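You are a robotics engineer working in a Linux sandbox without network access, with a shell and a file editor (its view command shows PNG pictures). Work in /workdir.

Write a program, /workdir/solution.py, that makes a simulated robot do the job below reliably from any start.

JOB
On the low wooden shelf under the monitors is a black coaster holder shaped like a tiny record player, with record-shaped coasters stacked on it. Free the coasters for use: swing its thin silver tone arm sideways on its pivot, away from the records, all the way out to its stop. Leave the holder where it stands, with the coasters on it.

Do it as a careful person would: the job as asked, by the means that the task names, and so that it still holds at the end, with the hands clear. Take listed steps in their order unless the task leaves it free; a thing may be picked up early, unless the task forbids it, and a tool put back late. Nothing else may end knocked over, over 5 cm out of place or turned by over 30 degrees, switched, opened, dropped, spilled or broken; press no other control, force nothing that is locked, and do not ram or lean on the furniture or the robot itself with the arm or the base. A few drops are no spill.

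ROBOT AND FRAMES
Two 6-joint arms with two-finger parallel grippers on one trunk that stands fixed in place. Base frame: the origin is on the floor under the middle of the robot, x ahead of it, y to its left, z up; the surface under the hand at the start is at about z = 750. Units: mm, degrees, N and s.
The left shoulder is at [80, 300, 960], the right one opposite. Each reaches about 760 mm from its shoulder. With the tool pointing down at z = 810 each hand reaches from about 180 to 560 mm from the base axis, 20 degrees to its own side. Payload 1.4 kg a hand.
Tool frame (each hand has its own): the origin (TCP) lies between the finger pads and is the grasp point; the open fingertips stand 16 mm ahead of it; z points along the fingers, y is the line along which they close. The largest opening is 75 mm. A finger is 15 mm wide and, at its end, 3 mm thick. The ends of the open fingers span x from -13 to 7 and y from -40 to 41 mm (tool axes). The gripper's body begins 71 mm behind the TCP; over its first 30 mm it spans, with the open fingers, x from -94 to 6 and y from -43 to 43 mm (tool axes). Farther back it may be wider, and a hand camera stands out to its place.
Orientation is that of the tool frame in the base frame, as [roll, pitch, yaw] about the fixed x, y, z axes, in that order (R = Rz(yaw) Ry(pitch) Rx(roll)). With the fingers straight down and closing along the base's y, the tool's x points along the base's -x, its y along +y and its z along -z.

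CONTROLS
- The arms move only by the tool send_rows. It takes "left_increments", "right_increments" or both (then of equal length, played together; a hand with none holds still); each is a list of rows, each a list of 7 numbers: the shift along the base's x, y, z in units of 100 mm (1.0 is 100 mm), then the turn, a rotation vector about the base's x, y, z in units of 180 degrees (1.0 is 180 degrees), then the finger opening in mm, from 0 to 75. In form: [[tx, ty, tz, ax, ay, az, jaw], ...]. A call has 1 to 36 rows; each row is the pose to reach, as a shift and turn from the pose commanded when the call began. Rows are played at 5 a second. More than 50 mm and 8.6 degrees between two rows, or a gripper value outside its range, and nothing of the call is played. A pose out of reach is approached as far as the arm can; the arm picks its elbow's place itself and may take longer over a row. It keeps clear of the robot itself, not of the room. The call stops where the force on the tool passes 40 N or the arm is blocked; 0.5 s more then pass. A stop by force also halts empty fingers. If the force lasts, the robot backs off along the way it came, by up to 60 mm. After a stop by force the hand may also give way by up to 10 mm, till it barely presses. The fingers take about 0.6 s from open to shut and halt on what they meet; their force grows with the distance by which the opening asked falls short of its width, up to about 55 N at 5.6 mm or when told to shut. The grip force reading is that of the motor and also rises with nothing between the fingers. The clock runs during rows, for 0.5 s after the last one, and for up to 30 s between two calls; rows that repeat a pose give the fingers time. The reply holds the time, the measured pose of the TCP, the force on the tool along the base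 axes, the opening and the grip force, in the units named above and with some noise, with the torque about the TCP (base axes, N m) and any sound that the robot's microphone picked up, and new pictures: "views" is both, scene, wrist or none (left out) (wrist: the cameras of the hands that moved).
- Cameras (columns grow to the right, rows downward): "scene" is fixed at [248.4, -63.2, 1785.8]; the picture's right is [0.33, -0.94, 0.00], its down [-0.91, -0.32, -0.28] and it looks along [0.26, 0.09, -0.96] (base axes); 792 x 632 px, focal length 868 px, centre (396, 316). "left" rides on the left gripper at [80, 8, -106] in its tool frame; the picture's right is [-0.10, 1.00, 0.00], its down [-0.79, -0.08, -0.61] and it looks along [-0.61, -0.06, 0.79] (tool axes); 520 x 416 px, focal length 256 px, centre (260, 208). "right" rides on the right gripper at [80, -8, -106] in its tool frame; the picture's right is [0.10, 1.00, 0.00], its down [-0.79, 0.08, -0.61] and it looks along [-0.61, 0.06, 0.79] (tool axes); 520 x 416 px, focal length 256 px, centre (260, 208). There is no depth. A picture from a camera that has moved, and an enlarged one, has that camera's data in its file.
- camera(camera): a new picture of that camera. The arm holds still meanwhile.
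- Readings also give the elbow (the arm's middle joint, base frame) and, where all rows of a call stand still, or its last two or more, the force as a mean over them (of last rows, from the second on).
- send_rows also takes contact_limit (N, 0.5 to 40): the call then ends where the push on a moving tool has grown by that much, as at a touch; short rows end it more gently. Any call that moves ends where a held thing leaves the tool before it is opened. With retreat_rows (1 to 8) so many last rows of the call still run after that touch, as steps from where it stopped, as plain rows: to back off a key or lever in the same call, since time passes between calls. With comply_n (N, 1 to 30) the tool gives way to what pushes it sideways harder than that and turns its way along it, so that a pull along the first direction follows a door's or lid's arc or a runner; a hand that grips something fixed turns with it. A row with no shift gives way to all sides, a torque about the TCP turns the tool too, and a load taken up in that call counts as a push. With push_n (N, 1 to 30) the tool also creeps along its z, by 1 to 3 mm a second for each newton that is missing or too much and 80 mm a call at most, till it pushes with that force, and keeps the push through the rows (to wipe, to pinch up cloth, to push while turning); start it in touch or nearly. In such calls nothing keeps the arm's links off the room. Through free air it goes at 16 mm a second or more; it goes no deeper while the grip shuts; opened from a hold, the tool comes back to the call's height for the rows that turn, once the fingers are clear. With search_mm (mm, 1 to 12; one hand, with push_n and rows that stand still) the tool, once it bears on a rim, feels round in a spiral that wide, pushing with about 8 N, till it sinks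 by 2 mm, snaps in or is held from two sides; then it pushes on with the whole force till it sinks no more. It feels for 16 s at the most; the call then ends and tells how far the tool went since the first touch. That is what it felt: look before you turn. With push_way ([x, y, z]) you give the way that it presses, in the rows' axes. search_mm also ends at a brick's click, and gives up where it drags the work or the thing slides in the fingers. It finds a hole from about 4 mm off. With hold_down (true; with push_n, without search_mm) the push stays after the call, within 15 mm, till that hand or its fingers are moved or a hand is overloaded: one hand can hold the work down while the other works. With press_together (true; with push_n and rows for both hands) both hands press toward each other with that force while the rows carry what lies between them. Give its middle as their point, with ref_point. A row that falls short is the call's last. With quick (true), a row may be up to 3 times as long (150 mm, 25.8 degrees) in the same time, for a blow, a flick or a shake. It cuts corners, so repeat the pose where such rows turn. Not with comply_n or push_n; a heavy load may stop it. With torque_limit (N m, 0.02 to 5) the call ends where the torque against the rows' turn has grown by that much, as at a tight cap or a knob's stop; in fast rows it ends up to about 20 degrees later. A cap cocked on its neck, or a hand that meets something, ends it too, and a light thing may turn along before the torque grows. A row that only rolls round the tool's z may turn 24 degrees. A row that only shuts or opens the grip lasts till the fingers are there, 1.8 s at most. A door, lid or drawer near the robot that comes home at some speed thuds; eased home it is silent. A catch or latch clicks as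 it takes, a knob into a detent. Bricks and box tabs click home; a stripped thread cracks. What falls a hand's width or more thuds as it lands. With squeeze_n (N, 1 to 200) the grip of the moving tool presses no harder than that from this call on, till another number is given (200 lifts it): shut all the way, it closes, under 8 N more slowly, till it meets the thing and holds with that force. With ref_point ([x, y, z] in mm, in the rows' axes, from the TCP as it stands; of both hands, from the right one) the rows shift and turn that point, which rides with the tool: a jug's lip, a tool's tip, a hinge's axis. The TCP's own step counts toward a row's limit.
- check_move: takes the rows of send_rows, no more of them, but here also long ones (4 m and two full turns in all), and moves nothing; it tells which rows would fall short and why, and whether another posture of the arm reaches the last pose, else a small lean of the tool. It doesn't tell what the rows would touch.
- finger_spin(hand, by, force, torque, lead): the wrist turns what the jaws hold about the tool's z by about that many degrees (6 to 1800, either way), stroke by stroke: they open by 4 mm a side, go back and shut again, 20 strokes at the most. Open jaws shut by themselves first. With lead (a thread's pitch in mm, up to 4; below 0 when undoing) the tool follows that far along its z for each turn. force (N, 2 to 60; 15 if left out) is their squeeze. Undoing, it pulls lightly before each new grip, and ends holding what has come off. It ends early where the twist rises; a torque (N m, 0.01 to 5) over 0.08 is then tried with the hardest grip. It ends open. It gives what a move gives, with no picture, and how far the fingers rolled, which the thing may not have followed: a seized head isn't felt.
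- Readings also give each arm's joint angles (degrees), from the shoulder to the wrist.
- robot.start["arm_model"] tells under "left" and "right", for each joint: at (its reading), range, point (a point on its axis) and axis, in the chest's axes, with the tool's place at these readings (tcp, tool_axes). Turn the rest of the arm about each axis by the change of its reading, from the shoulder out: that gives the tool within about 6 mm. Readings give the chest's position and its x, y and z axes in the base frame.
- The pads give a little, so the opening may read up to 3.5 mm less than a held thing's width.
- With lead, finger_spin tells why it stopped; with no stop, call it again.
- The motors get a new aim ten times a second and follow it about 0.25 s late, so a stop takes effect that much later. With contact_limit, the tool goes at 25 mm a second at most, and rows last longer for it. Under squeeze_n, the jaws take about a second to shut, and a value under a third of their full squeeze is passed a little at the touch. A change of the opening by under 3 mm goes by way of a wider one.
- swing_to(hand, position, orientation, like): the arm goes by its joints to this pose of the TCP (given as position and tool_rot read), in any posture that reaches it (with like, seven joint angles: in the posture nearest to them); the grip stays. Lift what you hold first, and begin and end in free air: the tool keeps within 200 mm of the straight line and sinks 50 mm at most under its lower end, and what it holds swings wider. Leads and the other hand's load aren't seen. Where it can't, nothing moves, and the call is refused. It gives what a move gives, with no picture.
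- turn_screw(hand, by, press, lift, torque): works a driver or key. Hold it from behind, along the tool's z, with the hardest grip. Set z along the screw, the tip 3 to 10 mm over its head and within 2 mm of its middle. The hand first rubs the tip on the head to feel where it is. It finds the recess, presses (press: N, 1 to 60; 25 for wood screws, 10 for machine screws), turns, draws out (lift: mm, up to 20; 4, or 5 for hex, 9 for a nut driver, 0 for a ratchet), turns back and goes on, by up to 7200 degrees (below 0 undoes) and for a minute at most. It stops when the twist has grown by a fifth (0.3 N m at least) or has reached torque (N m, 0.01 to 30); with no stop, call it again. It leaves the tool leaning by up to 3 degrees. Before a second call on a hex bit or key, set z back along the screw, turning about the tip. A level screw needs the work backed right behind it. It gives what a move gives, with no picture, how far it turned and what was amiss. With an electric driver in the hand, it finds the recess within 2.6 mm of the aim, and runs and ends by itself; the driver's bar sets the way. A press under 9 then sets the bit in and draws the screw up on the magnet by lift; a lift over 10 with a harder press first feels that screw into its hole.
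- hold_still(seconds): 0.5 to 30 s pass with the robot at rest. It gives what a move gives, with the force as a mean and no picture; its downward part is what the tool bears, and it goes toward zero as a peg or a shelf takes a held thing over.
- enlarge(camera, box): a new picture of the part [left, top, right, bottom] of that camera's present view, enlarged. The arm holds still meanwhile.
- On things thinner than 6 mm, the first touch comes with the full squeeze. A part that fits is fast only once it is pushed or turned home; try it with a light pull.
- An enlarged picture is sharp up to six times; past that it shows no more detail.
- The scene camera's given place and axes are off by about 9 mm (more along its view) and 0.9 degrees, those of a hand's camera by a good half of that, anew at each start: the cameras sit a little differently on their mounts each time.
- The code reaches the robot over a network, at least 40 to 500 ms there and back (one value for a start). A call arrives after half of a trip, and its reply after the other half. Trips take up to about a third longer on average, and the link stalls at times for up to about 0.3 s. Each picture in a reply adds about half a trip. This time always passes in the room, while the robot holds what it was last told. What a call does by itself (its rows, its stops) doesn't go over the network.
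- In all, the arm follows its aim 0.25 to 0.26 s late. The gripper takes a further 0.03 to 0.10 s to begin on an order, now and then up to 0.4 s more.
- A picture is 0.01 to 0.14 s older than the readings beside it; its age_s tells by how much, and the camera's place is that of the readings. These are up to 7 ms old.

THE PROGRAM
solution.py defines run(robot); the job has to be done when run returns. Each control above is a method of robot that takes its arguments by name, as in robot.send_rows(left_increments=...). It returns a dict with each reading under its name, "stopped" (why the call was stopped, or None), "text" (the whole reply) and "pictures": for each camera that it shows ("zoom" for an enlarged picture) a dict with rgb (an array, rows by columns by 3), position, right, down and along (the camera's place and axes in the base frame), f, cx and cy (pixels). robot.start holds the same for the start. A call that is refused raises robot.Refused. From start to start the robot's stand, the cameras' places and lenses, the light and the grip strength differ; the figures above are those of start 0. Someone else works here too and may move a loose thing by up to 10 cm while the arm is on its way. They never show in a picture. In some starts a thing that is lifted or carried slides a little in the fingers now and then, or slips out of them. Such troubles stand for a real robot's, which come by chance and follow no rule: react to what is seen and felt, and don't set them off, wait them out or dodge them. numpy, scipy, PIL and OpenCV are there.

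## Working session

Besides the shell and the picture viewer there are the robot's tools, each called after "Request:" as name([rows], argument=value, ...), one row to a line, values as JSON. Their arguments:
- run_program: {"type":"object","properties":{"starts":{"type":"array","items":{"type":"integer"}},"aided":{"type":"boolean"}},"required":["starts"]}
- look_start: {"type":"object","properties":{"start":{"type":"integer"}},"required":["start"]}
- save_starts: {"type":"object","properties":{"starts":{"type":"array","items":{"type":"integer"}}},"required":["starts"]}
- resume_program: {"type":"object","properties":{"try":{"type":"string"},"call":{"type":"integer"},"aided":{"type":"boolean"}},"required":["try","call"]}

Start 0 reads:
clock: 0.0
left_position: [397.2, 300.0, 885.2]
left_tool_rot: [-179.6, 0.1, 179.8]
left_contact_force: [-0.3, -0.3, 0.0]
left_moment: [-0.04, 0.02, 0.02]
left_opening: 74.9
left_grasp_force: 0.1
left_joint angles: [-0.1, 26.6, 0.0, 93.3, 60.0, 89.6, -0.3]
left_elbow: [196.5, 299.7, 1195.1]
right_position: [398.1, -302.3, 884.4]
right_tool_rot: [-179.6, 0.2, -179.9]
right_contact_force: [-0.6, -0.3, 0.2]
right_moment: [0.02, 0.02, 0.0]
right_opening: 74.9
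right_grasp_force: 0.1
right_joint angles: [-0.1, 26.8, 0.0, 93.3, 59.7, 90.4, -0.2]
right_elbow: [201.1, -299.5, 1194.1]
chest position: [-0.0, 0.1, 959.8]
chest axes: [[1.0, 0.0, 0.0], [0.0, 1.0, 0.0], [0.0, 0.0, 1.0]]
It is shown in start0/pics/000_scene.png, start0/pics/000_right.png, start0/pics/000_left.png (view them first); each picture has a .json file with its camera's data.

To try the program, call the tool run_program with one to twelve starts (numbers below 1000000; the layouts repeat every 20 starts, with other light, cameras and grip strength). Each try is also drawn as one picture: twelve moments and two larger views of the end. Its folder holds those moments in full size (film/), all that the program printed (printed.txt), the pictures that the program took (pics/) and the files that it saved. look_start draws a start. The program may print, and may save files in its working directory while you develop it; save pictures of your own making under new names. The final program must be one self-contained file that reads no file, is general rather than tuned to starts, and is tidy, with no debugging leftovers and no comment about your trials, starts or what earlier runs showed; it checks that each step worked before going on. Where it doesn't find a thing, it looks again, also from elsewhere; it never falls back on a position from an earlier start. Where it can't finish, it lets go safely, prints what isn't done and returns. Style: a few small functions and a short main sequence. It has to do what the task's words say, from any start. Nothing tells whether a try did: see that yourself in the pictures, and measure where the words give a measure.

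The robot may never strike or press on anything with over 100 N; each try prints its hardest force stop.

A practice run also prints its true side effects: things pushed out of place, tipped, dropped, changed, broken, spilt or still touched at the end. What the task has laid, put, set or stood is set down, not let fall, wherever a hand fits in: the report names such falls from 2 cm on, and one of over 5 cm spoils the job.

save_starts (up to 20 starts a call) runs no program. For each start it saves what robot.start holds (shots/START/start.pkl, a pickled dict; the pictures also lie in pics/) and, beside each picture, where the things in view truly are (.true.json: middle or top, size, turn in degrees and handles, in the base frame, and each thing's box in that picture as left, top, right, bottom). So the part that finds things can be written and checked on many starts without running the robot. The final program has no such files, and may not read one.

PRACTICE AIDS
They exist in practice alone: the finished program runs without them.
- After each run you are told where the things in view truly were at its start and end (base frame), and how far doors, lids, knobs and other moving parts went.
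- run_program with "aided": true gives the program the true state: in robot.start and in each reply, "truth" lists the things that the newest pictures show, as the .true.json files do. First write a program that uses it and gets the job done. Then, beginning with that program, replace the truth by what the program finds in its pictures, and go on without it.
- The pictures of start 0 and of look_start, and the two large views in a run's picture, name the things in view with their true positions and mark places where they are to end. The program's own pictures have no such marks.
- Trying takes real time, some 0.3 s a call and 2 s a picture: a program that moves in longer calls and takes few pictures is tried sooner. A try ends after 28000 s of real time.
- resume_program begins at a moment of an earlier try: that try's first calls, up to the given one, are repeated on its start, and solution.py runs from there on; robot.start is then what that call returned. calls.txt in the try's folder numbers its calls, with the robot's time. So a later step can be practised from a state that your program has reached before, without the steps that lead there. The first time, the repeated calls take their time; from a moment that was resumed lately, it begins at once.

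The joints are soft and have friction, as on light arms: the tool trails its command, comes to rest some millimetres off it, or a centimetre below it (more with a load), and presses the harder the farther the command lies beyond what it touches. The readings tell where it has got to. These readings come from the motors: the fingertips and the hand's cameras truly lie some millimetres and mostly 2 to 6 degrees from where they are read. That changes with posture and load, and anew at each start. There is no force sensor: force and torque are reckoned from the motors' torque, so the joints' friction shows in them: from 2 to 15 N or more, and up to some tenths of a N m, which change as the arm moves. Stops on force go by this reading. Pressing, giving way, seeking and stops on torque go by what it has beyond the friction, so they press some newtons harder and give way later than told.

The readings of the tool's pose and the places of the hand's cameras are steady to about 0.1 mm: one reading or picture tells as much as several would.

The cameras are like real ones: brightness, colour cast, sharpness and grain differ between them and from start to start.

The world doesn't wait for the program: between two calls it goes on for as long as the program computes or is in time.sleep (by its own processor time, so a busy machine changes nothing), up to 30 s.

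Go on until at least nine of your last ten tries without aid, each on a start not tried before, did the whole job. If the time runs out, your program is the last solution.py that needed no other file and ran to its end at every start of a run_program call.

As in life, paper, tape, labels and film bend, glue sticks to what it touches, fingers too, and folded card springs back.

```bash
cd /workdir; ls -laR . | head -50; cat start0/pics/*.json; nproc; python3 --version
```

```text
.:
total 16
drwxr-xr-x  4 agent agent 4096 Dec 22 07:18 .
drwxr-xr-x 22 root  root  4096 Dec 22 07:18 ..
drwxr-xr-x  2 agent agent 4096 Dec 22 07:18 pics
drwxr-xr-x  3 agent agent 4096 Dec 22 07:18 start0

./pics:
total 8
drwxr-xr-x 2 agent agent 4096 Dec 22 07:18 .
drwxr-xr-x 4 agent agent 4096 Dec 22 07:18 ..

./start0:
total 12
drwxr-xr-x 3 agent agent 4096 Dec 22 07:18 .
drwxr-xr-x 4 agent agent 4096 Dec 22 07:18 ..
drwxr-xr-x 2 agent agent 4096 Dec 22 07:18 pics

./start0/pics:
total 1608
drwxr-xr-x 2 agent agent   4096 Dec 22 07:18 .
drwxr-xr-x 3 agent agent   4096 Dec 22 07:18 ..
-rw-r--r-- 1 agent agent    196 Jan  1  1970 000_left.json
-rw-r--r-- 1 agent agent 324447 Jan  1  1970 000_left.png
-rw-r--r-- 1 agent agent    193 Jan  1  1970 000_right.json
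-rw-r--r-- 1 agent agent 357402 Jan  1  1970 000_right.png
-rw-r--r-- 1 agent agent    196 Jan  1  1970 000_scene.json
-rw-r--r-- 1 agent agent 934194 Jan  1  1970 000_scene.png
{"position": [317.7, 308.0, 991.4], "right": [0.1005, 0.995, -0.0062], "down": [0.7862, -0.0756, 0.6133], "along": [0.6098, -0.0664, -0.7898], "f": 255.9, "cx": 260.0, "cy": 208.0, "age_s": 0.021}{"position": [317.8, -309.3, 990.6], "right": [-0.1001, 0.995, -0.0069], "down": [0.785, 0.0832, 0.6139], "along": [0.6113, 0.056, -0.7895], "f": 255.9, "cx": 260.0, "cy": 208.0, "age_s": 0.03}{"position": [248.4, -63.2, 1785.8], "right": [0.3319, -0.9433, 0.0], "down": [-0.9058, -0.3187, -0.2791], "along": [0.2633, 0.0926, -0.9603], "f": 868.2, "cx": 396.0, "cy": 316.0, "age_s": 0.019}2
Python 3.13.15
```

View /workdir/start0/pics/000_scene.png

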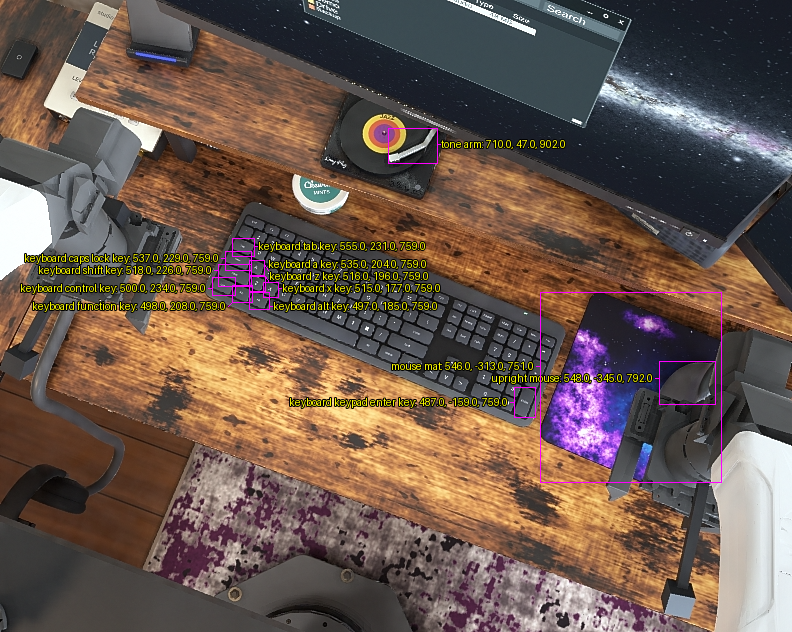

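View /workdir/start0/pics/000_right.png

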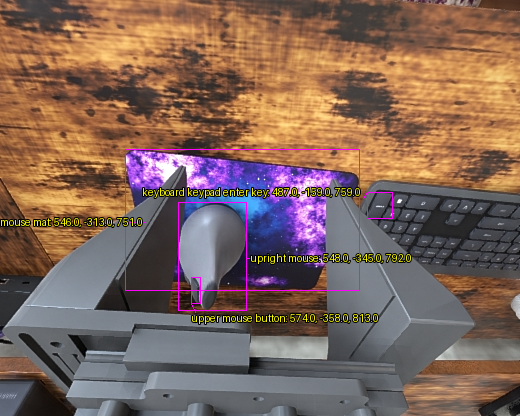

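View /workdir/start0/pics/000_left.png

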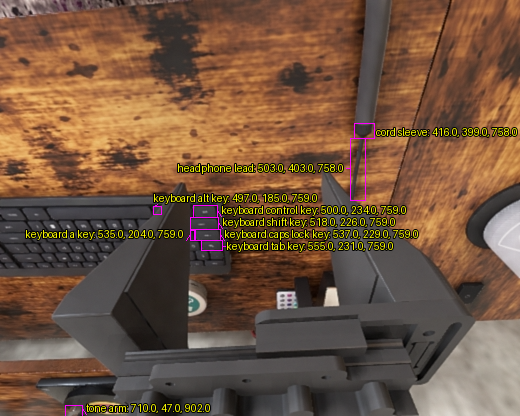

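Request:
save_starts(starts=[0,1,2,3,4,5,6,7,8,9,10,11,12,13,14,15,16,17,18,19])

```text
shots/0: start.pkl, pics/000_scene.true.json, pics/000_right.true.json, pics/000_left.true.json
shots/1: start.pkl, pics/000_scene.true.json, pics/000_right.true.json, pics/000_left.true.json
shots/2: start.pkl, pics/000_scene.true.json, pics/000_right.true.json, pics/000_left.true.json
shots/3: start.pkl, pics/000_scene.true.json, pics/000_right.true.json, pics/000_left.true.json
shots/4: start.pkl, pics/000_scene.true.json, pics/000_right.true.json, pics/000_left.true.json
shots/5: start.pkl, pics/000_scene.true.json, pics/000_right.true.json, pics/000_left.true.json
shots/6: start.pkl, pics/000_scene.true.json, pics/000_right.true.json, pics/000_left.true.json
shots/7: start.pkl, pics/000_scene.true.json, pics/000_right.true.json, pics/000_left.true.json
shots/8: start.pkl, pics/000_scene.true.json, pics/000_right.true.json, pics/000_left.true.json
shots/9: start.pkl, pics/000_scene.true.json, pics/000_right.true.json, pics/000_left.true.json
shots/10: start.pkl, pics/000_scene.true.json, pics/000_right.true.json, pics/000_left.true.json
shots/11: start.pkl, pics/000_scene.true.json, pics/000_right.true.json, pics/000_left.true.json
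shots/12: start.pkl, pics/000_scene.true.json, pics/000_right.true.json, pics/000_left.true.json
shots/13: start.pkl, pics/000_scene.true.json, pics/000_right.true.json, pics/000_left.true.json
shots/14: start.pkl, pics/000_scene.true.json, pics/000_right.true.json, pics/000_left.true.json
shots/15: start.pkl, pics/000_scene.true.json, pics/000_right.true.json, pics/000_left.true.json
shots/16: start.pkl, pics/000_scene.true.json, pics/000_right.true.json, pics/000_left.true.json
shots/17: start.pkl, pics/000_scene.true.json, pics/000_right.true.json, pics/000_left.true.json
shots/18: start.pkl, pics/000_scene.true.json, pics/000_right.true.json, pics/000_left.true.json
shots/19: start.pkl, pics/000_scene.true.json, pics/000_right.true.json, pics/000_left.true.json
```

```bash
cd /workdir; ls -R shots/0; cat shots/0/pics/000_scene.true.json | head -c 5000; echo; python3 -c "
import pickle
d=pickle.load(open('shots/0/start.pkl','rb'))
for k,v in d.items():
    if k=='pictures':
        for c,p in v.items(): print(c,{a:(b if a!='rgb' else b.shape) for a,b in p.items()})
    else: print(k,v)
"; pip list 2>/dev/null
```

```text
shots/0:
pics
start.pkl

shots/0/pics:
000_left.json
000_left.png
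000_left.true.json
000_right.json
000_right.png
000_right.true.json
000_scene.json
000_scene.png
000_scene.true.json
{"time_s": 0.0, "things": [{"name": "tone arm", "centre": [710.0, 47.0, 902.0], "handles": [[669.0, 70.0, 900.0]], "moves": "turns", "axis": [0.0, 0.0, 1.0], "pivot": [738.0, 37.0, 897.0], "now": 0.0, "shut_open": [0.0, 75.0], "box": [388, 128, 437, 163]}, {"name": "cord sleeve", "centre": [416.0, 399.0, 758.0], "size": [16.0, 16.0, 14.0], "yaw": -87.0, "tilt": 90, "foot_top_z": [750.0, 766.0]}, {"name": "keyboard control key", "centre": [500.0, 234.0, 759.0], "moves": "slides", "axis": [0.0, 0.0, -1.0], "now": -0.0, "shut_open": [0.0, 2.0], "box": [212, 277, 235, 295]}, {"name": "keyboard function key", "centre": [498.0, 208.0, 759.0], "moves": "slides", "axis": [0.0, 0.0, -1.0], "now": -0.0, "shut_open": [0.0, 2.0], "box": [232, 285, 252, 302]}, {"name": "keyboard shift key", "centre": [518.0, 226.0, 759.0], "moves": "slides", "axis": [0.0, 0.0, -1.0], "now": -0.0, "shut_open": [0.0, 2.0], "box": [218, 264, 251, 286]}, {"name": "upright mouse", "centre": [548.0, -345.0, 792.0], "size": [77.0, 111.0, 77.0], "yaw": -102.0, "tilt": 0, "foot_top_z": [753.0, 830.0], "box": [659, 361, 715, 404]}, {"name": "headphone lead", "centre": [503.0, 403.0, 758.0], "corners": [[583.0, 405.0, 766.0], [583.0, 405.0, 766.0], [423.0, 400.0, 758.0], [423.0, 400.0, 758.0]], "top_z": 767.0}, {"name": "keyboard alt key", "centre": [497.0, 185.0, 759.0], "moves": "slides", "axis": [0.0, 0.0, -1.0], "now": -0.0, "shut_open": [0.0, 2.0], "box": [249, 292, 269, 309]}, {"name": "upper mouse button", "centre": [574.0, -358.0, 813.0], "moves": "slides", "axis": [0.06, 0.83, -0.56], "now": -0.0, "shut_open": [0.0, 1.0]}, {"name": "mouse mat", "centre": [546.0, -313.0, 751.0], "size": [242.0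, 202.0, 3.0], "yaw": -94.0, "tilt": 0, "foot_top_z": [750.0, 753.0], "box": [540, 292, 721, 482]}, {"name": "keyboard caps lock key", "centre": [537.0, 229.0, 759.0], "moves": "slides", "axis": [0.0, 0.0, -1.0], "now": -0.0, "shut_open": [0.0, 2.0], "box": [225, 251, 251, 270]}, {"name": "keyboard z key", "centre": [516.0, 196.0, 759.0], "moves": "slides", "axis": [0.0, 0.0, -1.0], "now": -0.0, "shut_open": [0.0, 2.0], "box": [249, 276, 265, 291]}, {"name": "keyboard keypad enter key", "centre": [487.0, -159.0, 759.0], "moves": "slides", "axis": [0.0, 0.0, -1.0], "now": -0.0, "shut_open": [0.0, 2.0], "box": [514, 387, 535, 417]}, {"name": "keyboard a key", "centre": [535.0, 204.0, 759.0], "moves": "slides", "axis": [0.0, 0.0, -1.0], "now": -0.0, "shut_open": [0.0, 2.0], "box": [249, 260, 264, 275]}, {"name": "keyboard x key", "centre": [515.0, 177.0, 759.0], "moves": "slides", "axis": [0.0, 0.0, -1.0], "now": -0.0, "shut_open": [0.0, 2.0], "box": [263, 282, 278, 297]}, {"name": "keyboard tab key", "centre": [555.0, 231.0, 759.0], "moves": "slides", "axis": [0.0, 0.0, -1.0], "now": -0.0, "shut_open": [0.0, 2.0], "box": [232, 238, 254, 256]}]}
stopped None
text clock: 0.0
left_position: [397.2, 300.0, 885.2]
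left_tool_rot: [-179.6, 0.1, 179.8]
left_contact_force: [-0.3, -0.3, 0.0]
left_moment: [-0.04, 0.02, 0.02]
left_opening: 74.9
left_grasp_force: 0.1
left_joint angles: [-0.1, 26.6, 0.0, 93.3, 60.0, 89.6, -0.3]
left_elbow: [196.5, 299.7, 1195.1]
right_position: [398.1, -302.3, 884.4]
right_tool_rot: [-179.6, 0.2, -179.9]
right_contact_force: [-0.6, -0.3, 0.2]
right_moment: [0.02, 0.02, 0.0]
right_opening: 74.9
right_grasp_force: 0.1
right_joint angles: [-0.1, 26.8, 0.0, 93.3, 59.7, 90.4, -0.2]
right_elbow: [201.1, -299.5, 1194.1]
chest position: [-0.0, 0.1, 959.8]
chest axes: [[1.0, 0.0, 0.0], [0.0, 1.0, 0.0], [0.0, 0.0, 1.0]]
clock 0.0
left_position [397.2, 300.0, 885.2]
left_tool_rot [-179.6, 0.1, 179.8]
left_contact_force [-0.3, -0.3, 0.0]
left_moment [-0.04, 0.02, 0.02]
left_opening 74.9
left_grasp_force 0.1
left_joint angles [-0.1, 26.6, 0.0, 93.3, 60.0, 89.6, -0.3]
left_elbow [196.5, 299.7, 1195.1]
right_position [398.1, -302.3, 884.4]
right_tool_rot [-179.6, 0.2, -179.9]
right_contact_force [-0.6, -0.3, 0.2]
right_moment [0.02, 0.02, 0.0]
right_opening 74.9
right_grasp_force 0.1
right_joint angles [-0.1, 26.8, 0.0, 93.3, 59.7, 90.4, -0.2]
right_elbow [201.1, -299.5, 1194.1]
chest position [-0.0, 0.1, 959.8]
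chest axes [[1.0, 0.0, 0.0], [0.0, 1.0, 0.0], [0.0, 0.0, 1.0]]
scene {'position': array([ 248.4,  -63.2, 1785.8]), 'right': array([ 0.3319, -0.9433,  0.    ]), 'down': array([-0.9058, -0.3187, -0.2791]), 'along': array([ 0.2633,  0.0926, -0.9603]), 'f': 868.2, 'cx': 396.0, 'cy': 316.0, 'age_s': 0.019, 'rgb': (632, 792, 3)}
right {'position': array([ 317.8, -309.3,  990.6]), 'right': array([-0.1001,  0.995 , -0.0069]), 'down': array([0.785 , 0.0832, 0.6139]), 'along': array([ 0.6113,  0.056 , -0.7895]), 'f': 255.9, 'cx': 260.0, 'cy': 208.0, 'age_s': 0.03, 'rgb': (416, 520, 3)}
left {'position': array([317.7, 308. , 991.4]), 'right': array([ 0.1005,  0.995 , -0.0062]), 'down': array([ 0.7862, -0.0756,  0.6133]), 'along': array([ 0.6098, -0.0664, -0.7898]), 'f': 255.9, 'cx': 260.0, 'cy': 208.0, 'age_s': 0.021, 'rgb': (416, 520, 3)}
arm_model {'left': {'at': [-0.12, 26.65, 0.0, 93.27, 59.95, 89.61, -0.33], 'range': [[-148.0, 173.0], [-88.0, 118.0], [0.0, 0.0], [2.0, 175.0], [-88.0, 88.0], [2.0, 178.0], [-118.0, 118.0]], 'point': [[60.0, 300.0, -40.9], [80.0, 300.0, 0.0], [80.0, 300.0, 0.0], [198.4, 300.3, 236.0], [440.7, 300.8, 165.7], [480.3, 300.9, 91.8], [440.9, 300.6, 56.4]], 'axis': [[0.0, 0.0, -1.0], [-0.0021, 1.0, 0.0], [0.0, 0.0, 0.0], [-0.0021, 1.0, 0.0], [-0.0021, 1.0, 0.0], [1.0, 0.0021, 0.0021], [-0.0022, 0.0067, 1.0]], 'slides': [False, False, False, False, False, False, False], 'tcp': [397.2, 299.9, -74.6], 'tool_axes': [[-1.0, 0.0037, -0.0022], [0.0037, 1.0, -0.0067], [0.0022, -0.0067, -1.0]]}, 'right': {'at': [-0.12, 26.8, 0.0, 93.27, 59.7, 90.42, -0.24], 'range': [[-148.0, 173.0], [-88.0, 118.0], [0.0, 0.0], [2.0, 175.0], [-88.0, 88.0], [2.0, 178.0], [-118.0, 118.0]], 'point': [[60.0, -300.0, -40.9], [80.0, -300.0, 0.0], [80.0, -300.0, 0.0], [199.0, -300.3,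 235.6], [441.1, -300.8, 164.8], [480.9, -300.9, 91.0], [441.6, -301.0, 55.5]], 'axis': [[0.0, 0.0, 1.0], [0.0021, 1.0, 0.0], [0.0, 0.0, 0.0], [0.0021, 1.0, 0.0], [0.0021, 1.0, 0.0], [-1.0, 0.0021, -0.004], [0.004, -0.0073, -1.0]], 'slides': [False, False, False, False, False, False, False], 'tcp': [398.1, -302.1, -75.6], 'tool_axes': [[-1.0, -0.0021, -0.004], [-0.0021, 1.0, -0.0073], [0.004, -0.0073, -1.0]]}}
```

```bash
cd /workdir; cat > tools.py <<'E'
import pickle,json,numpy as np
def load(s):
    d=pickle.load(open(f'shots/{s}/start.pkl','rb'))
    t=json.load(open(f'shots/{s}/pics/000_scene.true.json'))['things']
    return d,t
E
python3 -c "
from tools import *
from PIL import Image
ims=[];cr=[]
names=set()
for s in range(20):
    d,t=load(s)
    names|={x['name'] for x in t}
    a=[x for x in t if x['name']=='tone arm']
    p=d['scene']
    print(s,a and {k:a[0].get(k) for k in ['centre','handles','pivot','now','shut_open','box']},p['position'],p['along'],p['f'],d['left_position'],d['right_position'],d['chest position'])
    im=Image.fromarray(p['rgb']);ims.append(im)
    b=a[0]['box'];cx,cy=(b[0]+b[2])//2-25,(b[1]+b[3])//2
    cr.append(im.crop((cx-80,cy-80,cx+80,cy+80)).resize((400,400),Image.LANCZOS))
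print(names)
M=Image.new('RGB',(396*5,316*4))
for i,im in enumerate(ims): M.paste(im.resize((396,316)),(i%5*396,i//5*316))
M.save('m_all.png')
M=Image.new('RGB',(400*5,400*4))
for i,im in enumerate(cr): M.paste(im,(i%5*400,i//5*400))
M.save('m_crop.png')
"
```

```text
Traceback (most recent call last):
  File "<string>", line 10, in <module>
    p=d['scene']
      ~^^^^^^^^^
KeyError: 'scene'
```

View /workdir/m_all.png

```text
The path /workdir/m_all.png does not exist. Please provide a valid path.
```

View /workdir/m_crop.png

```text
The path /workdir/m_crop.png does not exist. Please provide a valid path.
```

```bash
cd /workdir; python3 -c "
from tools import *
from PIL import Image
ims=[];cr=[]
names=set()
for s in range(20):
    d,t=load(s)
    names|={x['name'] for x in t}
    a=[x for x in t if x['name']=='tone arm']
    p=d['pictures']['scene']
    print(s,a and {k:a[0].get(k) for k in ['centre','handles','pivot','now','shut_open','box']},p['position'],p['along'],p['f'],d['left_position'],d['right_position'],d['chest position'])
    im=Image.fromarray(p['rgb']);ims.append(im)
    b=a[0]['box'];cx,cy=(b[0]+b[2])//2-25,(b[1]+b[3])//2
    cr.append(im.crop((cx-80,cy-80,cx+80,cy+80)).resize((400,400),Image.LANCZOS))
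print(names)
M=Image.new('RGB',(396*5,316*4))
for i,im in enumerate(ims): M.paste(im.resize((396,316)),(i%5*396,i//5*316))
M.save('m_all.png')
M=Image.new('RGB',(400*5,400*4))
for i,im in enumerate(cr): M.paste(im,(i%5*400,i//5*400))
M.save('m_crop.png')
"
```

```text
0 {'centre': [710.0, 47.0, 902.0], 'handles': [[669.0, 70.0, 900.0]], 'pivot': [738.0, 37.0, 897.0], 'now': 0.0, 'shut_open': [0.0, 75.0], 'box': [388, 128, 437, 163]} [ 248.4  -63.2 1785.8] [ 0.2633  0.0926 -0.9603] 868.2 [397.2, 300.0, 885.2] [398.1, -302.3, 884.4] [-0.0, 0.1, 959.8]
1 {'centre': [660.0, -3.0, 902.0], 'handles': [[619.0, 20.0, 900.0]], 'pivot': [688.0, -13.0, 897.0], 'now': 0.0, 'shut_open': [0.0, 75.0], 'box': [490, 226, 571, 244]} [ 251.  -563.4 1533. ] [ 0.2523  0.6002 -0.759 ] 868.2 [400.3, 301.1, 889.3] [397.4, -299.8, 884.6] [-0.2, 0.1, 960.0]
2 {'centre': [710.0, -3.0, 902.0], 'handles': [[669.0, 20.0, 900.0]], 'pivot': [738.0, -13.0, 897.0], 'now': 0.0, 'shut_open': [0.0, 75.0], 'box': [498, 430, 545, 495]} [ 660.6 -217.7 1811.4] [-0.1652  0.3155 -0.9344] 868.2 [398.2, 303.1, 885.2] [393.7, -299.4, 884.6] [0.1, -0.2, 959.9]
3 {'centre': [710.0, 47.0, 902.0], 'handles': [[669.0, 70.0, 900.0]], 'pivot': [738.0, 37.0, 897.0], 'now': 0.0, 'shut_open': [0.0, 75.0], 'box': [486, 218, 534, 228]} [ 143.1 -768.9 1808.9] [ 0.2657  0.6006 -0.7541] 868.2 [397.9, 299.3, 885.4] [393.6, -302.6, 884.5] [0.1, -0.0, 960.0]
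4 {'centre': [660.0, -3.0, 902.0], 'handles': [[619.0, 20.0, 900.0]], 'pivot': [688.0, -13.0, 897.0], 'now': 0.0, 'shut_open': [0.0, 75.0], 'box': [413, 163, 458, 202]} [ 210.7  -48.7 1772.2] [ 0.2975  0.0684 -0.9523] 868.2 [397.8, 300.7, 885.3] [398.1, -300.4, 884.9] [0.0, -0.0, 960.0]
5 {'centre': [710.0, -3.0, 902.0], 'handles': [[669.0, 20.0, 900.0]], 'pivot': [738.0, -13.0, 897.0], 'now': 0.0, 'shut_open': [0.0, 75.0], 'box': [481, 115, 532, 142]} [ 256.1  -90.6 1788.3] [ 0.2142  0.1168 -0.9698] 868.2 [397.1, 300.6, 885.4] [396.4, -302.9, 884.5] [0.0, -0.1, 960.1]
6 {'centre': [710.0, 47.0, 902.0], 'handles': [[669.0, 70.0, 900.0]], 'pivot': [738.0, 37.0, 897.0], 'now': 0.0, 'shut_open': [0.0, 75.0], 'box': [228, 482, 319, 504]} [ 670.6  266.2 1793. ] [-0.19   -0.3379 -0.9218] 868.2 [397.3, 298.4, 885.1] [397.5, -300.7, 884.4] [0.1, 0.0, 960.0]
7 {'centre': [660.0, -3.0, 902.0], 'handles': [[619.0, 20.0, 900.0]], 'pivot': [688.0, -13.0, 897.0], 'now': 0.0, 'shut_open': [0.0, 75.0], 'box': [513, 423, 579, 489]} [ 591.5 -259.  1784.6] [-0.1332  0.3665 -0.9208] 868.2 [398.4, 299.6, 885.8] [397.9, -300.6, 884.8] [0.0, 0.1, 959.9]
8 {'centre': [710.0, -3.0, 902.0], 'handles': [[669.0, 20.0, 900.0]], 'pivot': [738.0, -13.0, 897.0], 'now': 0.0, 'shut_open': [0.0, 75.0], 'box': [518, 171, 602, 193]} [ 185.  -472.2 1586.6] [ 0.3014  0.4947 -0.8151] 868.2 [399.1, 297.2, 884.9] [397.5, -303.3, 883.8] [-0.1, 0.0, 960.1]
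9 {'centre': [710.0, 47.0, 902.0], 'handles': [[669.0, 70.0, 900.0]], 'pivot': [738.0, 37.0, 897.0], 'now': 0.0, 'shut_open': [0.0, 75.0], 'box': [234, 475, 320, 499]} [ 677.8  237.  1802.3] [-0.201  -0.2979 -0.9332] 868.2 [396.5, 299.7, 885.1] [397.2, -300.5, 884.5] [0.1, 0.0, 960.0]
10 {'centre': [660.0, -3.0, 902.0], 'handles': [[619.0, 20.0, 900.0]], 'pivot': [688.0, -13.0, 897.0], 'now': 0.0, 'shut_open': [0.0, 75.0], 'box': [510, 411, 575, 476]} [ 591.3 -242.  1790.5] [-0.1347  0.3469 -0.9282] 868.2 [398.7, 300.1, 884.5] [399.1, -301.1, 884.3] [-0.0, -0.0, 960.1]
11 {'centre': [710.0, -3.0, 902.0], 'handles': [[669.0, 20.0, 900.0]], 'pivot': [738.0, -13.0, 897.0], 'now': 0.0, 'shut_open': [0.0, 75.0], 'box': [482, 140, 532, 166]} [ 259.3  -93.2 1786.9] [ 0.2058  0.1196 -0.9713] 868.2 [398.0, 303.2, 885.7] [397.9, -302.8, 884.7] [-0.1, -0.0, 959.9]
12 {'centre': [660.0, -3.0, 902.0], 'handles': [[619.0, 20.0, 900.0]], 'pivot': [688.0, -13.0, 897.0], 'now': 0.0, 'shut_open': [0.0, 75.0], 'box': [467, 395, 491, 427]} [ 620.1 -384.3 2110.4] [-0.1194  0.3694 -0.9216] 868.2 [398.3, 299.0, 885.8] [394.4, -302.5, 885.2] [-0.0, 0.0, 960.0]
13 {'centre': [710.0, -3.0, 902.0], 'handles': [[669.0, 20.0, 900.0]], 'pivot': [738.0, -13.0, 897.0], 'now': 0.0, 'shut_open': [0.0, 75.0], 'box': [241, 478, 328, 505]} [ 674.6  167.2 1822.1] [-0.1939 -0.2495 -0.9488] 868.2 [397.8, 302.9, 885.4] [398.5, -299.9, 884.3] [0.0, -0.2, 960.0]
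14 {'centre': [710.0, -3.0, 902.0], 'handles': [[669.0, 20.0, 900.0]], 'pivot': [738.0, -13.0, 897.0], 'now': 0.0, 'shut_open': [0.0, 75.0], 'box': [495, 408, 547, 467]} [ 651.8 -246.6 1802.6] [-0.149   0.3505 -0.9246] 868.2 [393.1, 298.9, 885.4] [394.1, -299.4, 884.4] [0.1, 0.1, 960.0]
15 {'centre': [710.0, -3.0, 902.0], 'handles': [[669.0, 20.0, 900.0]], 'pivot': [738.0, -13.0, 897.0], 'now': 0.0, 'shut_open': [0.0, 75.0], 'box': [498, 354, 535, 394]} [ 661.7 -329.1 2146. ] [-0.0996  0.2806 -0.9546] 868.2 [396.2, 297.9, 886.7] [397.3, -303.1, 884.6] [0.0, 0.2, 960.1]
16 {'centre': [710.0, -3.0, 902.0], 'handles': [[669.0, 20.0, 900.0]], 'pivot': [738.0, -13.0, 897.0], 'now': 0.0, 'shut_open': [0.0, 75.0], 'box': [320, 157, 345, 205]} [ 269.1   43.1 1793.2] [ 0.2477 -0.0711 -0.9662] 868.2 [397.4, 297.2, 885.6] [394.0, -299.8, 884.4] [-0.0, -0.2, 960.1]
17 {'centre': [710.0, -3.0, 902.0], 'handles': [[669.0, 20.0, 900.0]], 'pivot': [738.0, -13.0, 897.0], 'now': 0.0, 'shut_open': [0.0, 75.0], 'box': [261, 195, 294, 234]} [ 168.3  646.  1922. ] [ 0.2342 -0.4767 -0.8473] 868.2 [397.7, 301.6, 885.9] [398.2, -300.9, 884.7] [0.1, 0.0, 960.1]
18 {'centre': [710.0, -3.0, 902.0], 'handles': [[669.0, 20.0, 900.0]], 'pivot': [738.0, -13.0, 897.0], 'now': 0.0, 'shut_open': [0.0, 75.0], 'box': [506, 177, 575, 193]} [ 261.6 -475.  1628.2] [ 0.2261  0.4699 -0.8533] 868.2 [399.5, 298.6, 885.7] [397.8, -303.1, 884.7] [-0.1, 0.1, 960.1]
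19 {'centre': [710.0, -3.0, 902.0], 'handles': [[669.0, 20.0, 900.0]], 'pivot': [738.0, -13.0, 897.0], 'now': 0.0, 'shut_open': [0.0, 75.0], 'box': [514, 437, 560, 497]} [ 678.4 -271.2 1793.4] [-0.1791  0.3691 -0.912 ] 868.2 [398.4, 298.9, 885.5] [393.4, -302.8, 884.8] [-0.0, 0.1, 959.9]
{'keyboard keypad three key', 'keyboard keypad nine key', 'keyboard keypad five key', 'keyboard a key', 'keyboard keypad six key', 'keyboard alt key', 'keyboard z key', 'keyboard function key', 'keyboard keypad dot key', 'keyboard keypad one key', 'cord sleeve', 'headphone lead', 'keyboard keypad zero key', 'keyboard caps lock key', 'keyboard right arrow key', 'keyboard keypad minus key', 'upright mouse', 'keyboard keypad two key', 'keyboard control key', 'keyboard x key', 'keyboard keypad enter key', 'keyboard keypad star key', 'tone arm', 'upper mouse button', 'mouse mat', 'keyboard keypad plus key', 'keyboard tab key', 'keyboard shift key'}
```

View /workdir/m_all.png

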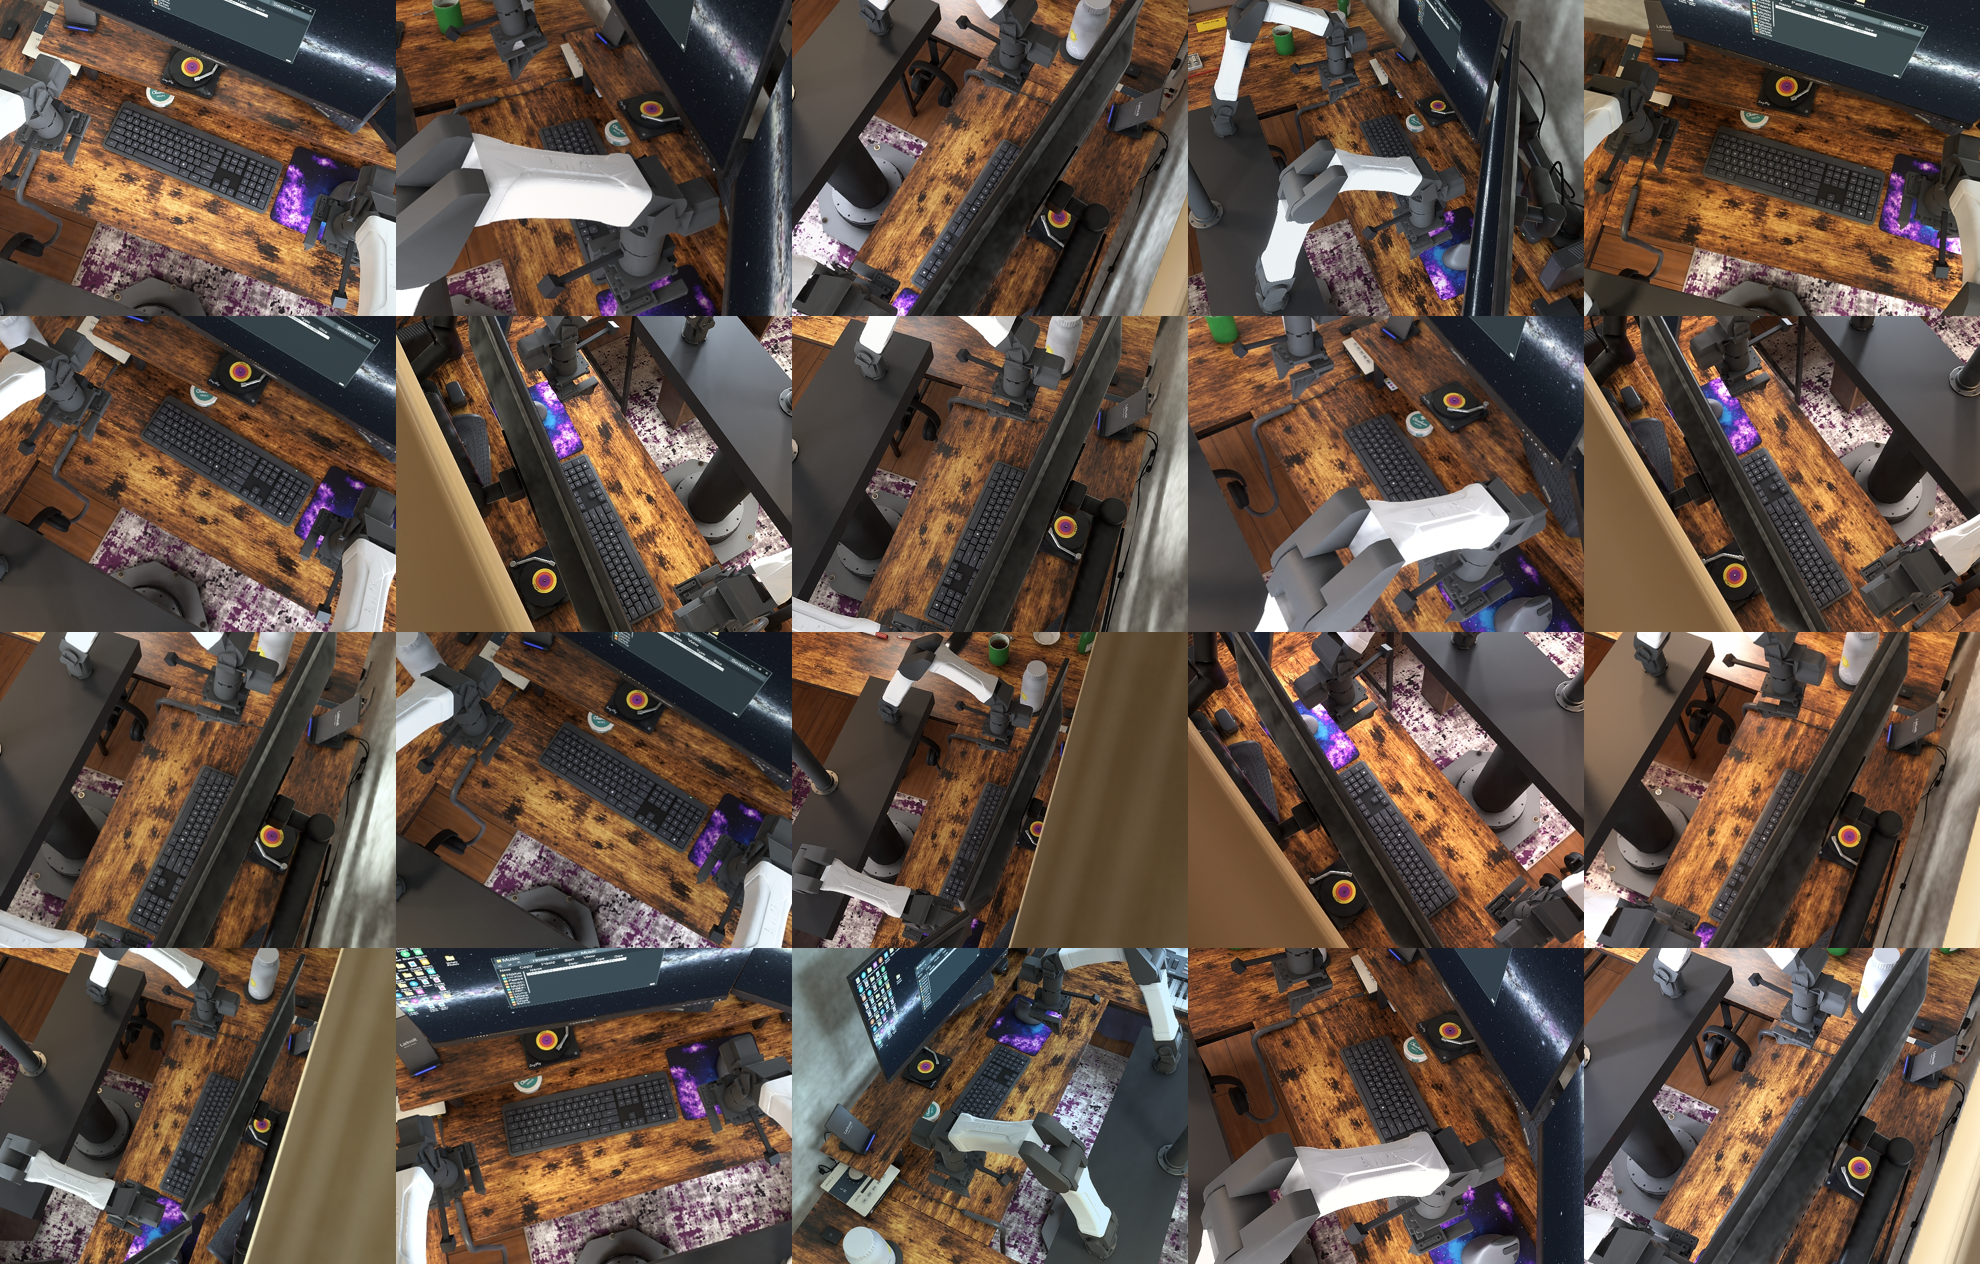

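View /workdir/m_crop.png

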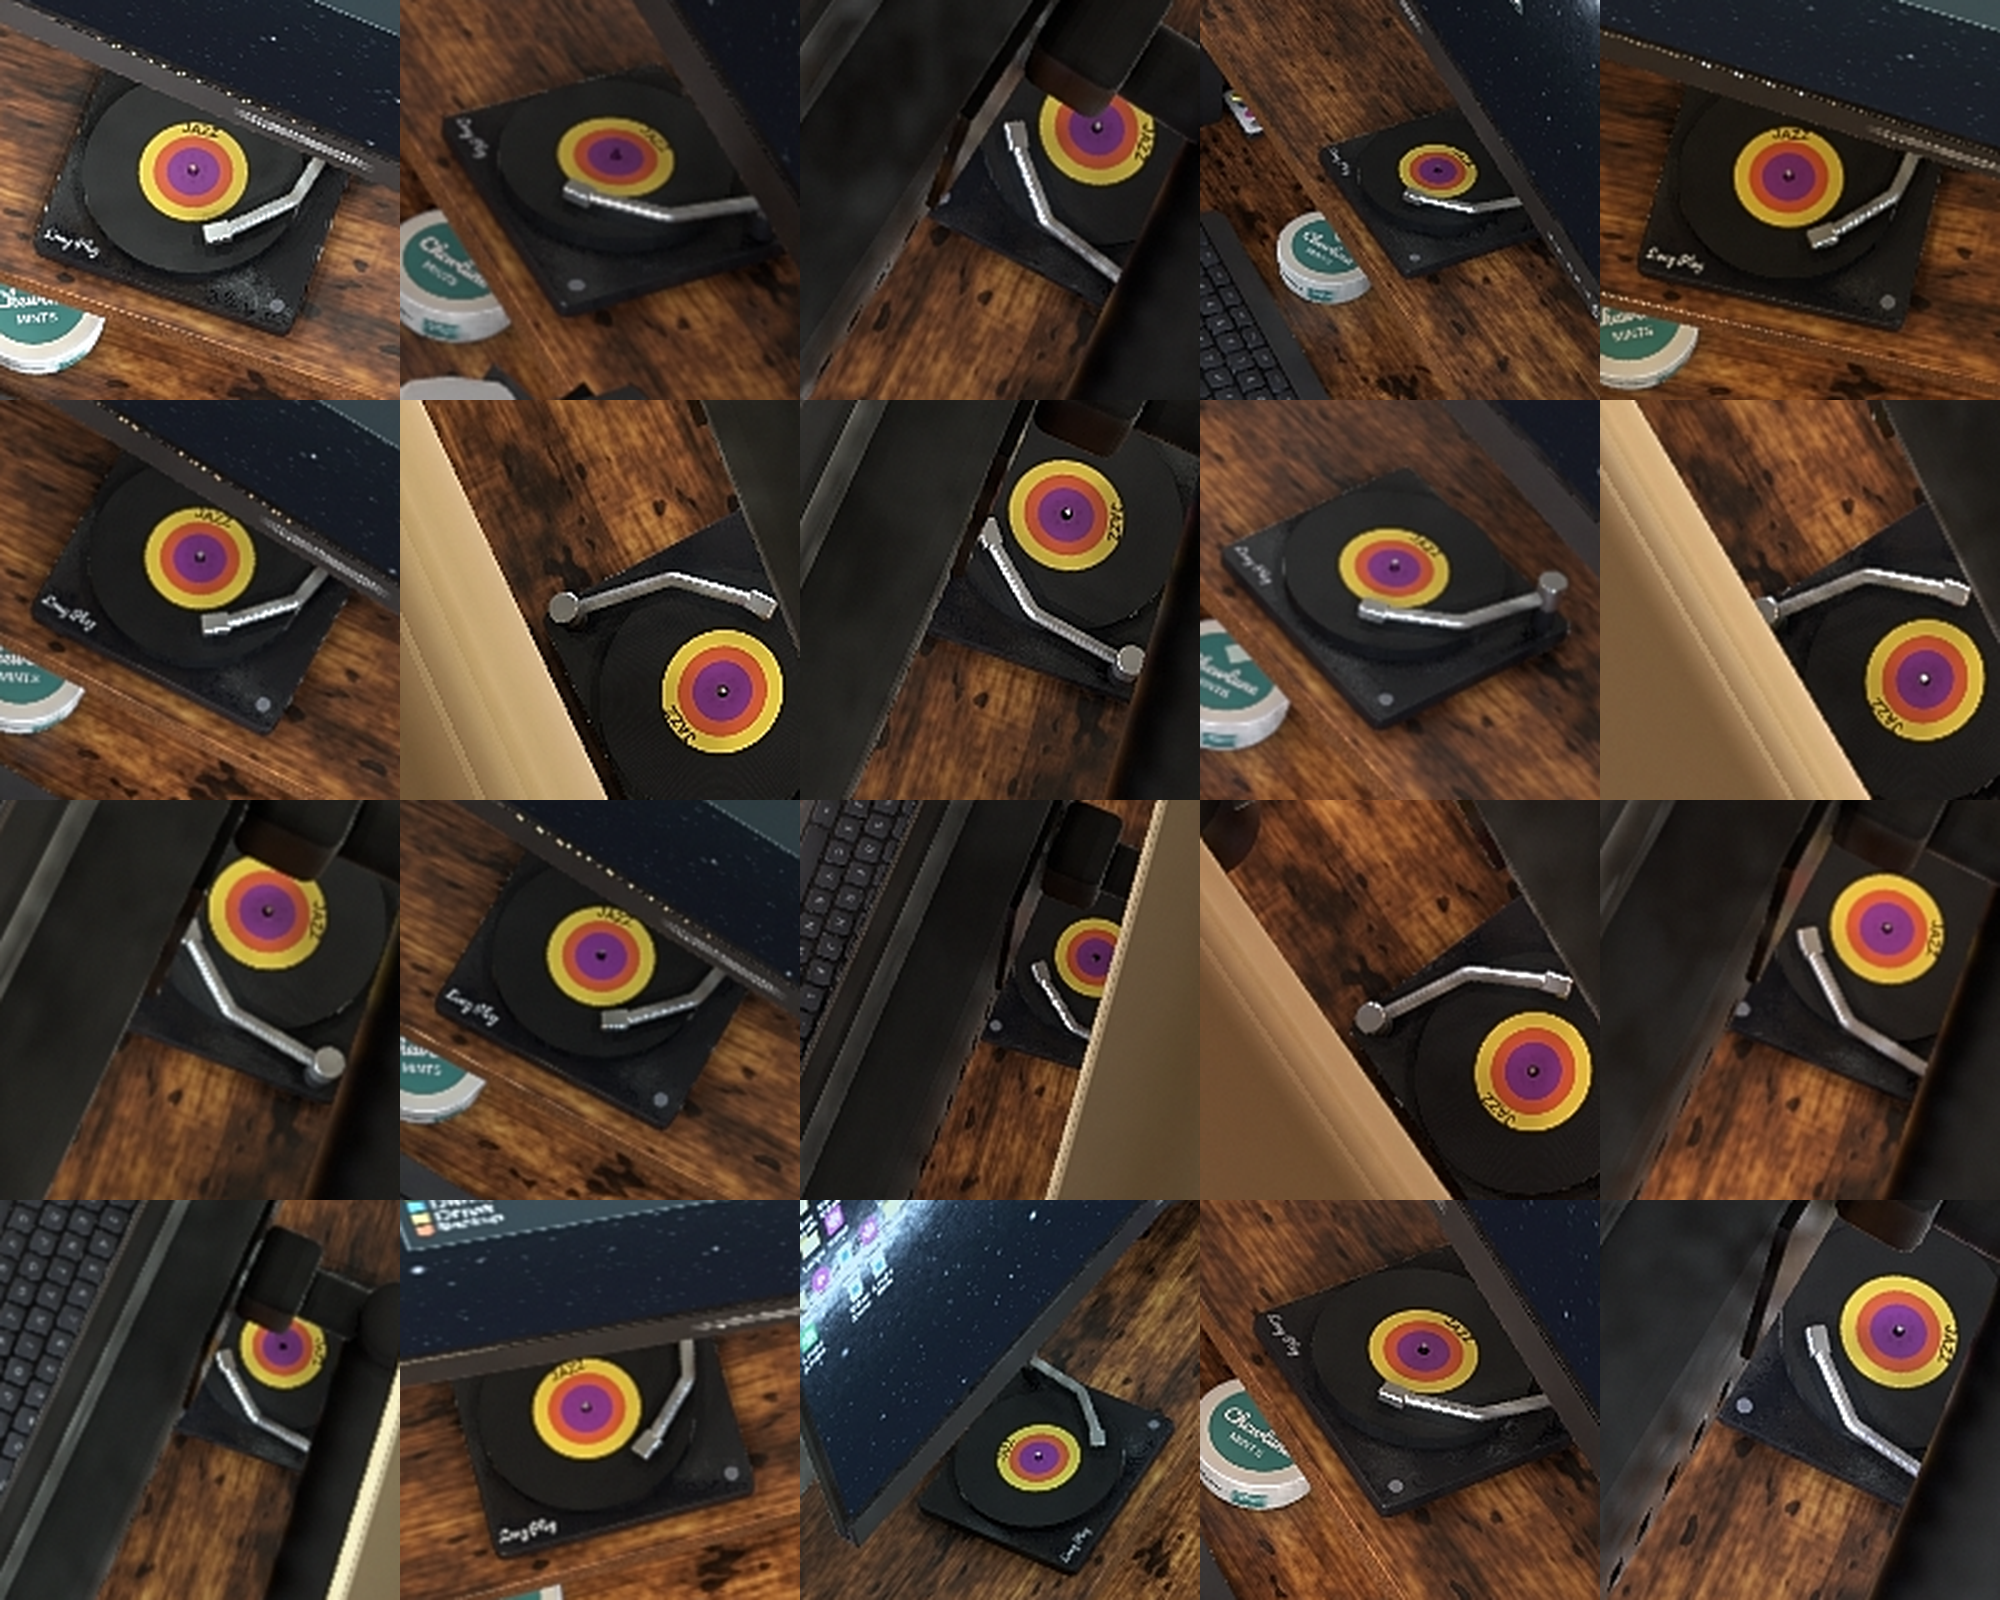

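```bash
cd /workdir; cat >> tools.py <<'E'
import cv2
def proj(p,P):
    d=np.asarray(P,float)-p['position']
    z=d@p['along']
    return np.stack([p['cx']+p['f']*(d@p['right'])/z,p['cy']+p['f']*(d@p['down'])/z],-1)
def ray(p,u,v):
    d=p['along']+(u-p['cx'])/p['f']*p['right']+(v-p['cy'])/p['f']*p['down']
    return d/np.linalg.norm(d)
def rect(p,c,z,half=100,s=3):
    g=np.arange(-half,half,1/s)
    X,Y=np.meshgrid(c[0]-g,c[1]-g,indexing='ij')
    uv=proj(p,np.stack([X,Y,np.full_like(X,z)],-1)).astype(np.float32)-.5
    return cv2.remap(p['rgb'],uv[...,0],uv[...,1],cv2.INTER_CUBIC)
def arm(t): return [x for x in t if x['name']=='tone arm'][0]
E
cat > tri.py <<'E'
from tools import *
import itertools
sift=cv2.SIFT_create(4000,contrastThreshold=0.02)
F={}
for s in range(20):
    d,t=load(s);p=dict(d['pictures']['scene']);pv=np.array(arm(t)['pivot']);p['position']=p['position']-[pv[0],pv[1],0]
    g=cv2.resize(cv2.cvtColor(p['rgb'],cv2.COLOR_RGB2GRAY),None,fx=2,fy=2,interpolation=cv2.INTER_CUBIC)
    k,de=sift.detectAndCompute(g,None);F[s]=(p,np.array([x.pt for x in k])/2+.25,de)
P=[];C=[]
bf=cv2.BFMatcher()
for a,b in itertools.combinations(range(20),2):
    pa,ka,da=F[a];pb,kb,db=F[b]
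    if np.linalg.norm(pa['position']-pb['position'])<300: continue
    for m,n in bf.knnMatch(da,db,k=2):
        if m.distance<.7*n.distance:
            r1=ray(pa,*ka[m.queryIdx]);r2=ray(pb,*kb[m.trainIdx])
            A=np.stack([r1,-r2],1);tt=np.linalg.lstsq(A,pb['position']-pa['position'],rcond=None)[0]
            q1=pa['position']+tt[0]*r1;q2=pb['position']+tt[1]*r2
            if np.linalg.norm(q1-q2)<25 and tt.min()>200: P.append((q1+q2)/2);u,v=ka[m.queryIdx].astype(int);C.append(pa['rgb'][v,u])
P=np.array(P);print(len(P));np.save('P.npy',P)
im=np.full((900,1800,3),255,np.uint8)
for q,c in zip(P,C):
    if abs(q[1])<350: cv2.circle(im,(int(q[0]+600),int(1500-q[2])),1,[int(x) for x in c[::-1]],-1)
    if q[2]>940:cv2.circle(im,(int(q[0]+1500),int(450-q[1])),1,[int(x) for x in c[::-1]],-1)
for x in range(-600,300,100):
    for o in(600,1500):cv2.line(im,(x+o,0),(x+o,900),(200,200,255),1);cv2.putText(im,str(x),(x+o,20),0,.5,(0,0,255))
for z in range(700,1500,100):cv2.line(im,(0,1500-z),(900,1500-z),(200,200,255),1);cv2.putText(im,str(z),(0,1500-z),0,.5,(0,0,255))
cv2.imwrite('m_tri.png',im)
E
python3 tri.py
python3 -c "
from tools import *
from PIL import Image
M=Image.new('RGB',(400*5,400*4))
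for s in range(20):
    d,t=load(s);pv=np.array(arm(t)['pivot'])
    im=rect(d['pictures']['scene'],pv[:2]+[-40,40],900,100,2).copy()
    for q in (pv,arm(t)['handles'][0]):
        cv2.circle(im,(int(200-2*(q[1]-pv[1]-40)),int(200-2*(q[0]-pv[0]+40))),3,(0,255,0))
    M.paste(Image.fromarray(im),(s%5*400,s//5*400))
M.save('m_rect.png')
"
```

```text
28150
```

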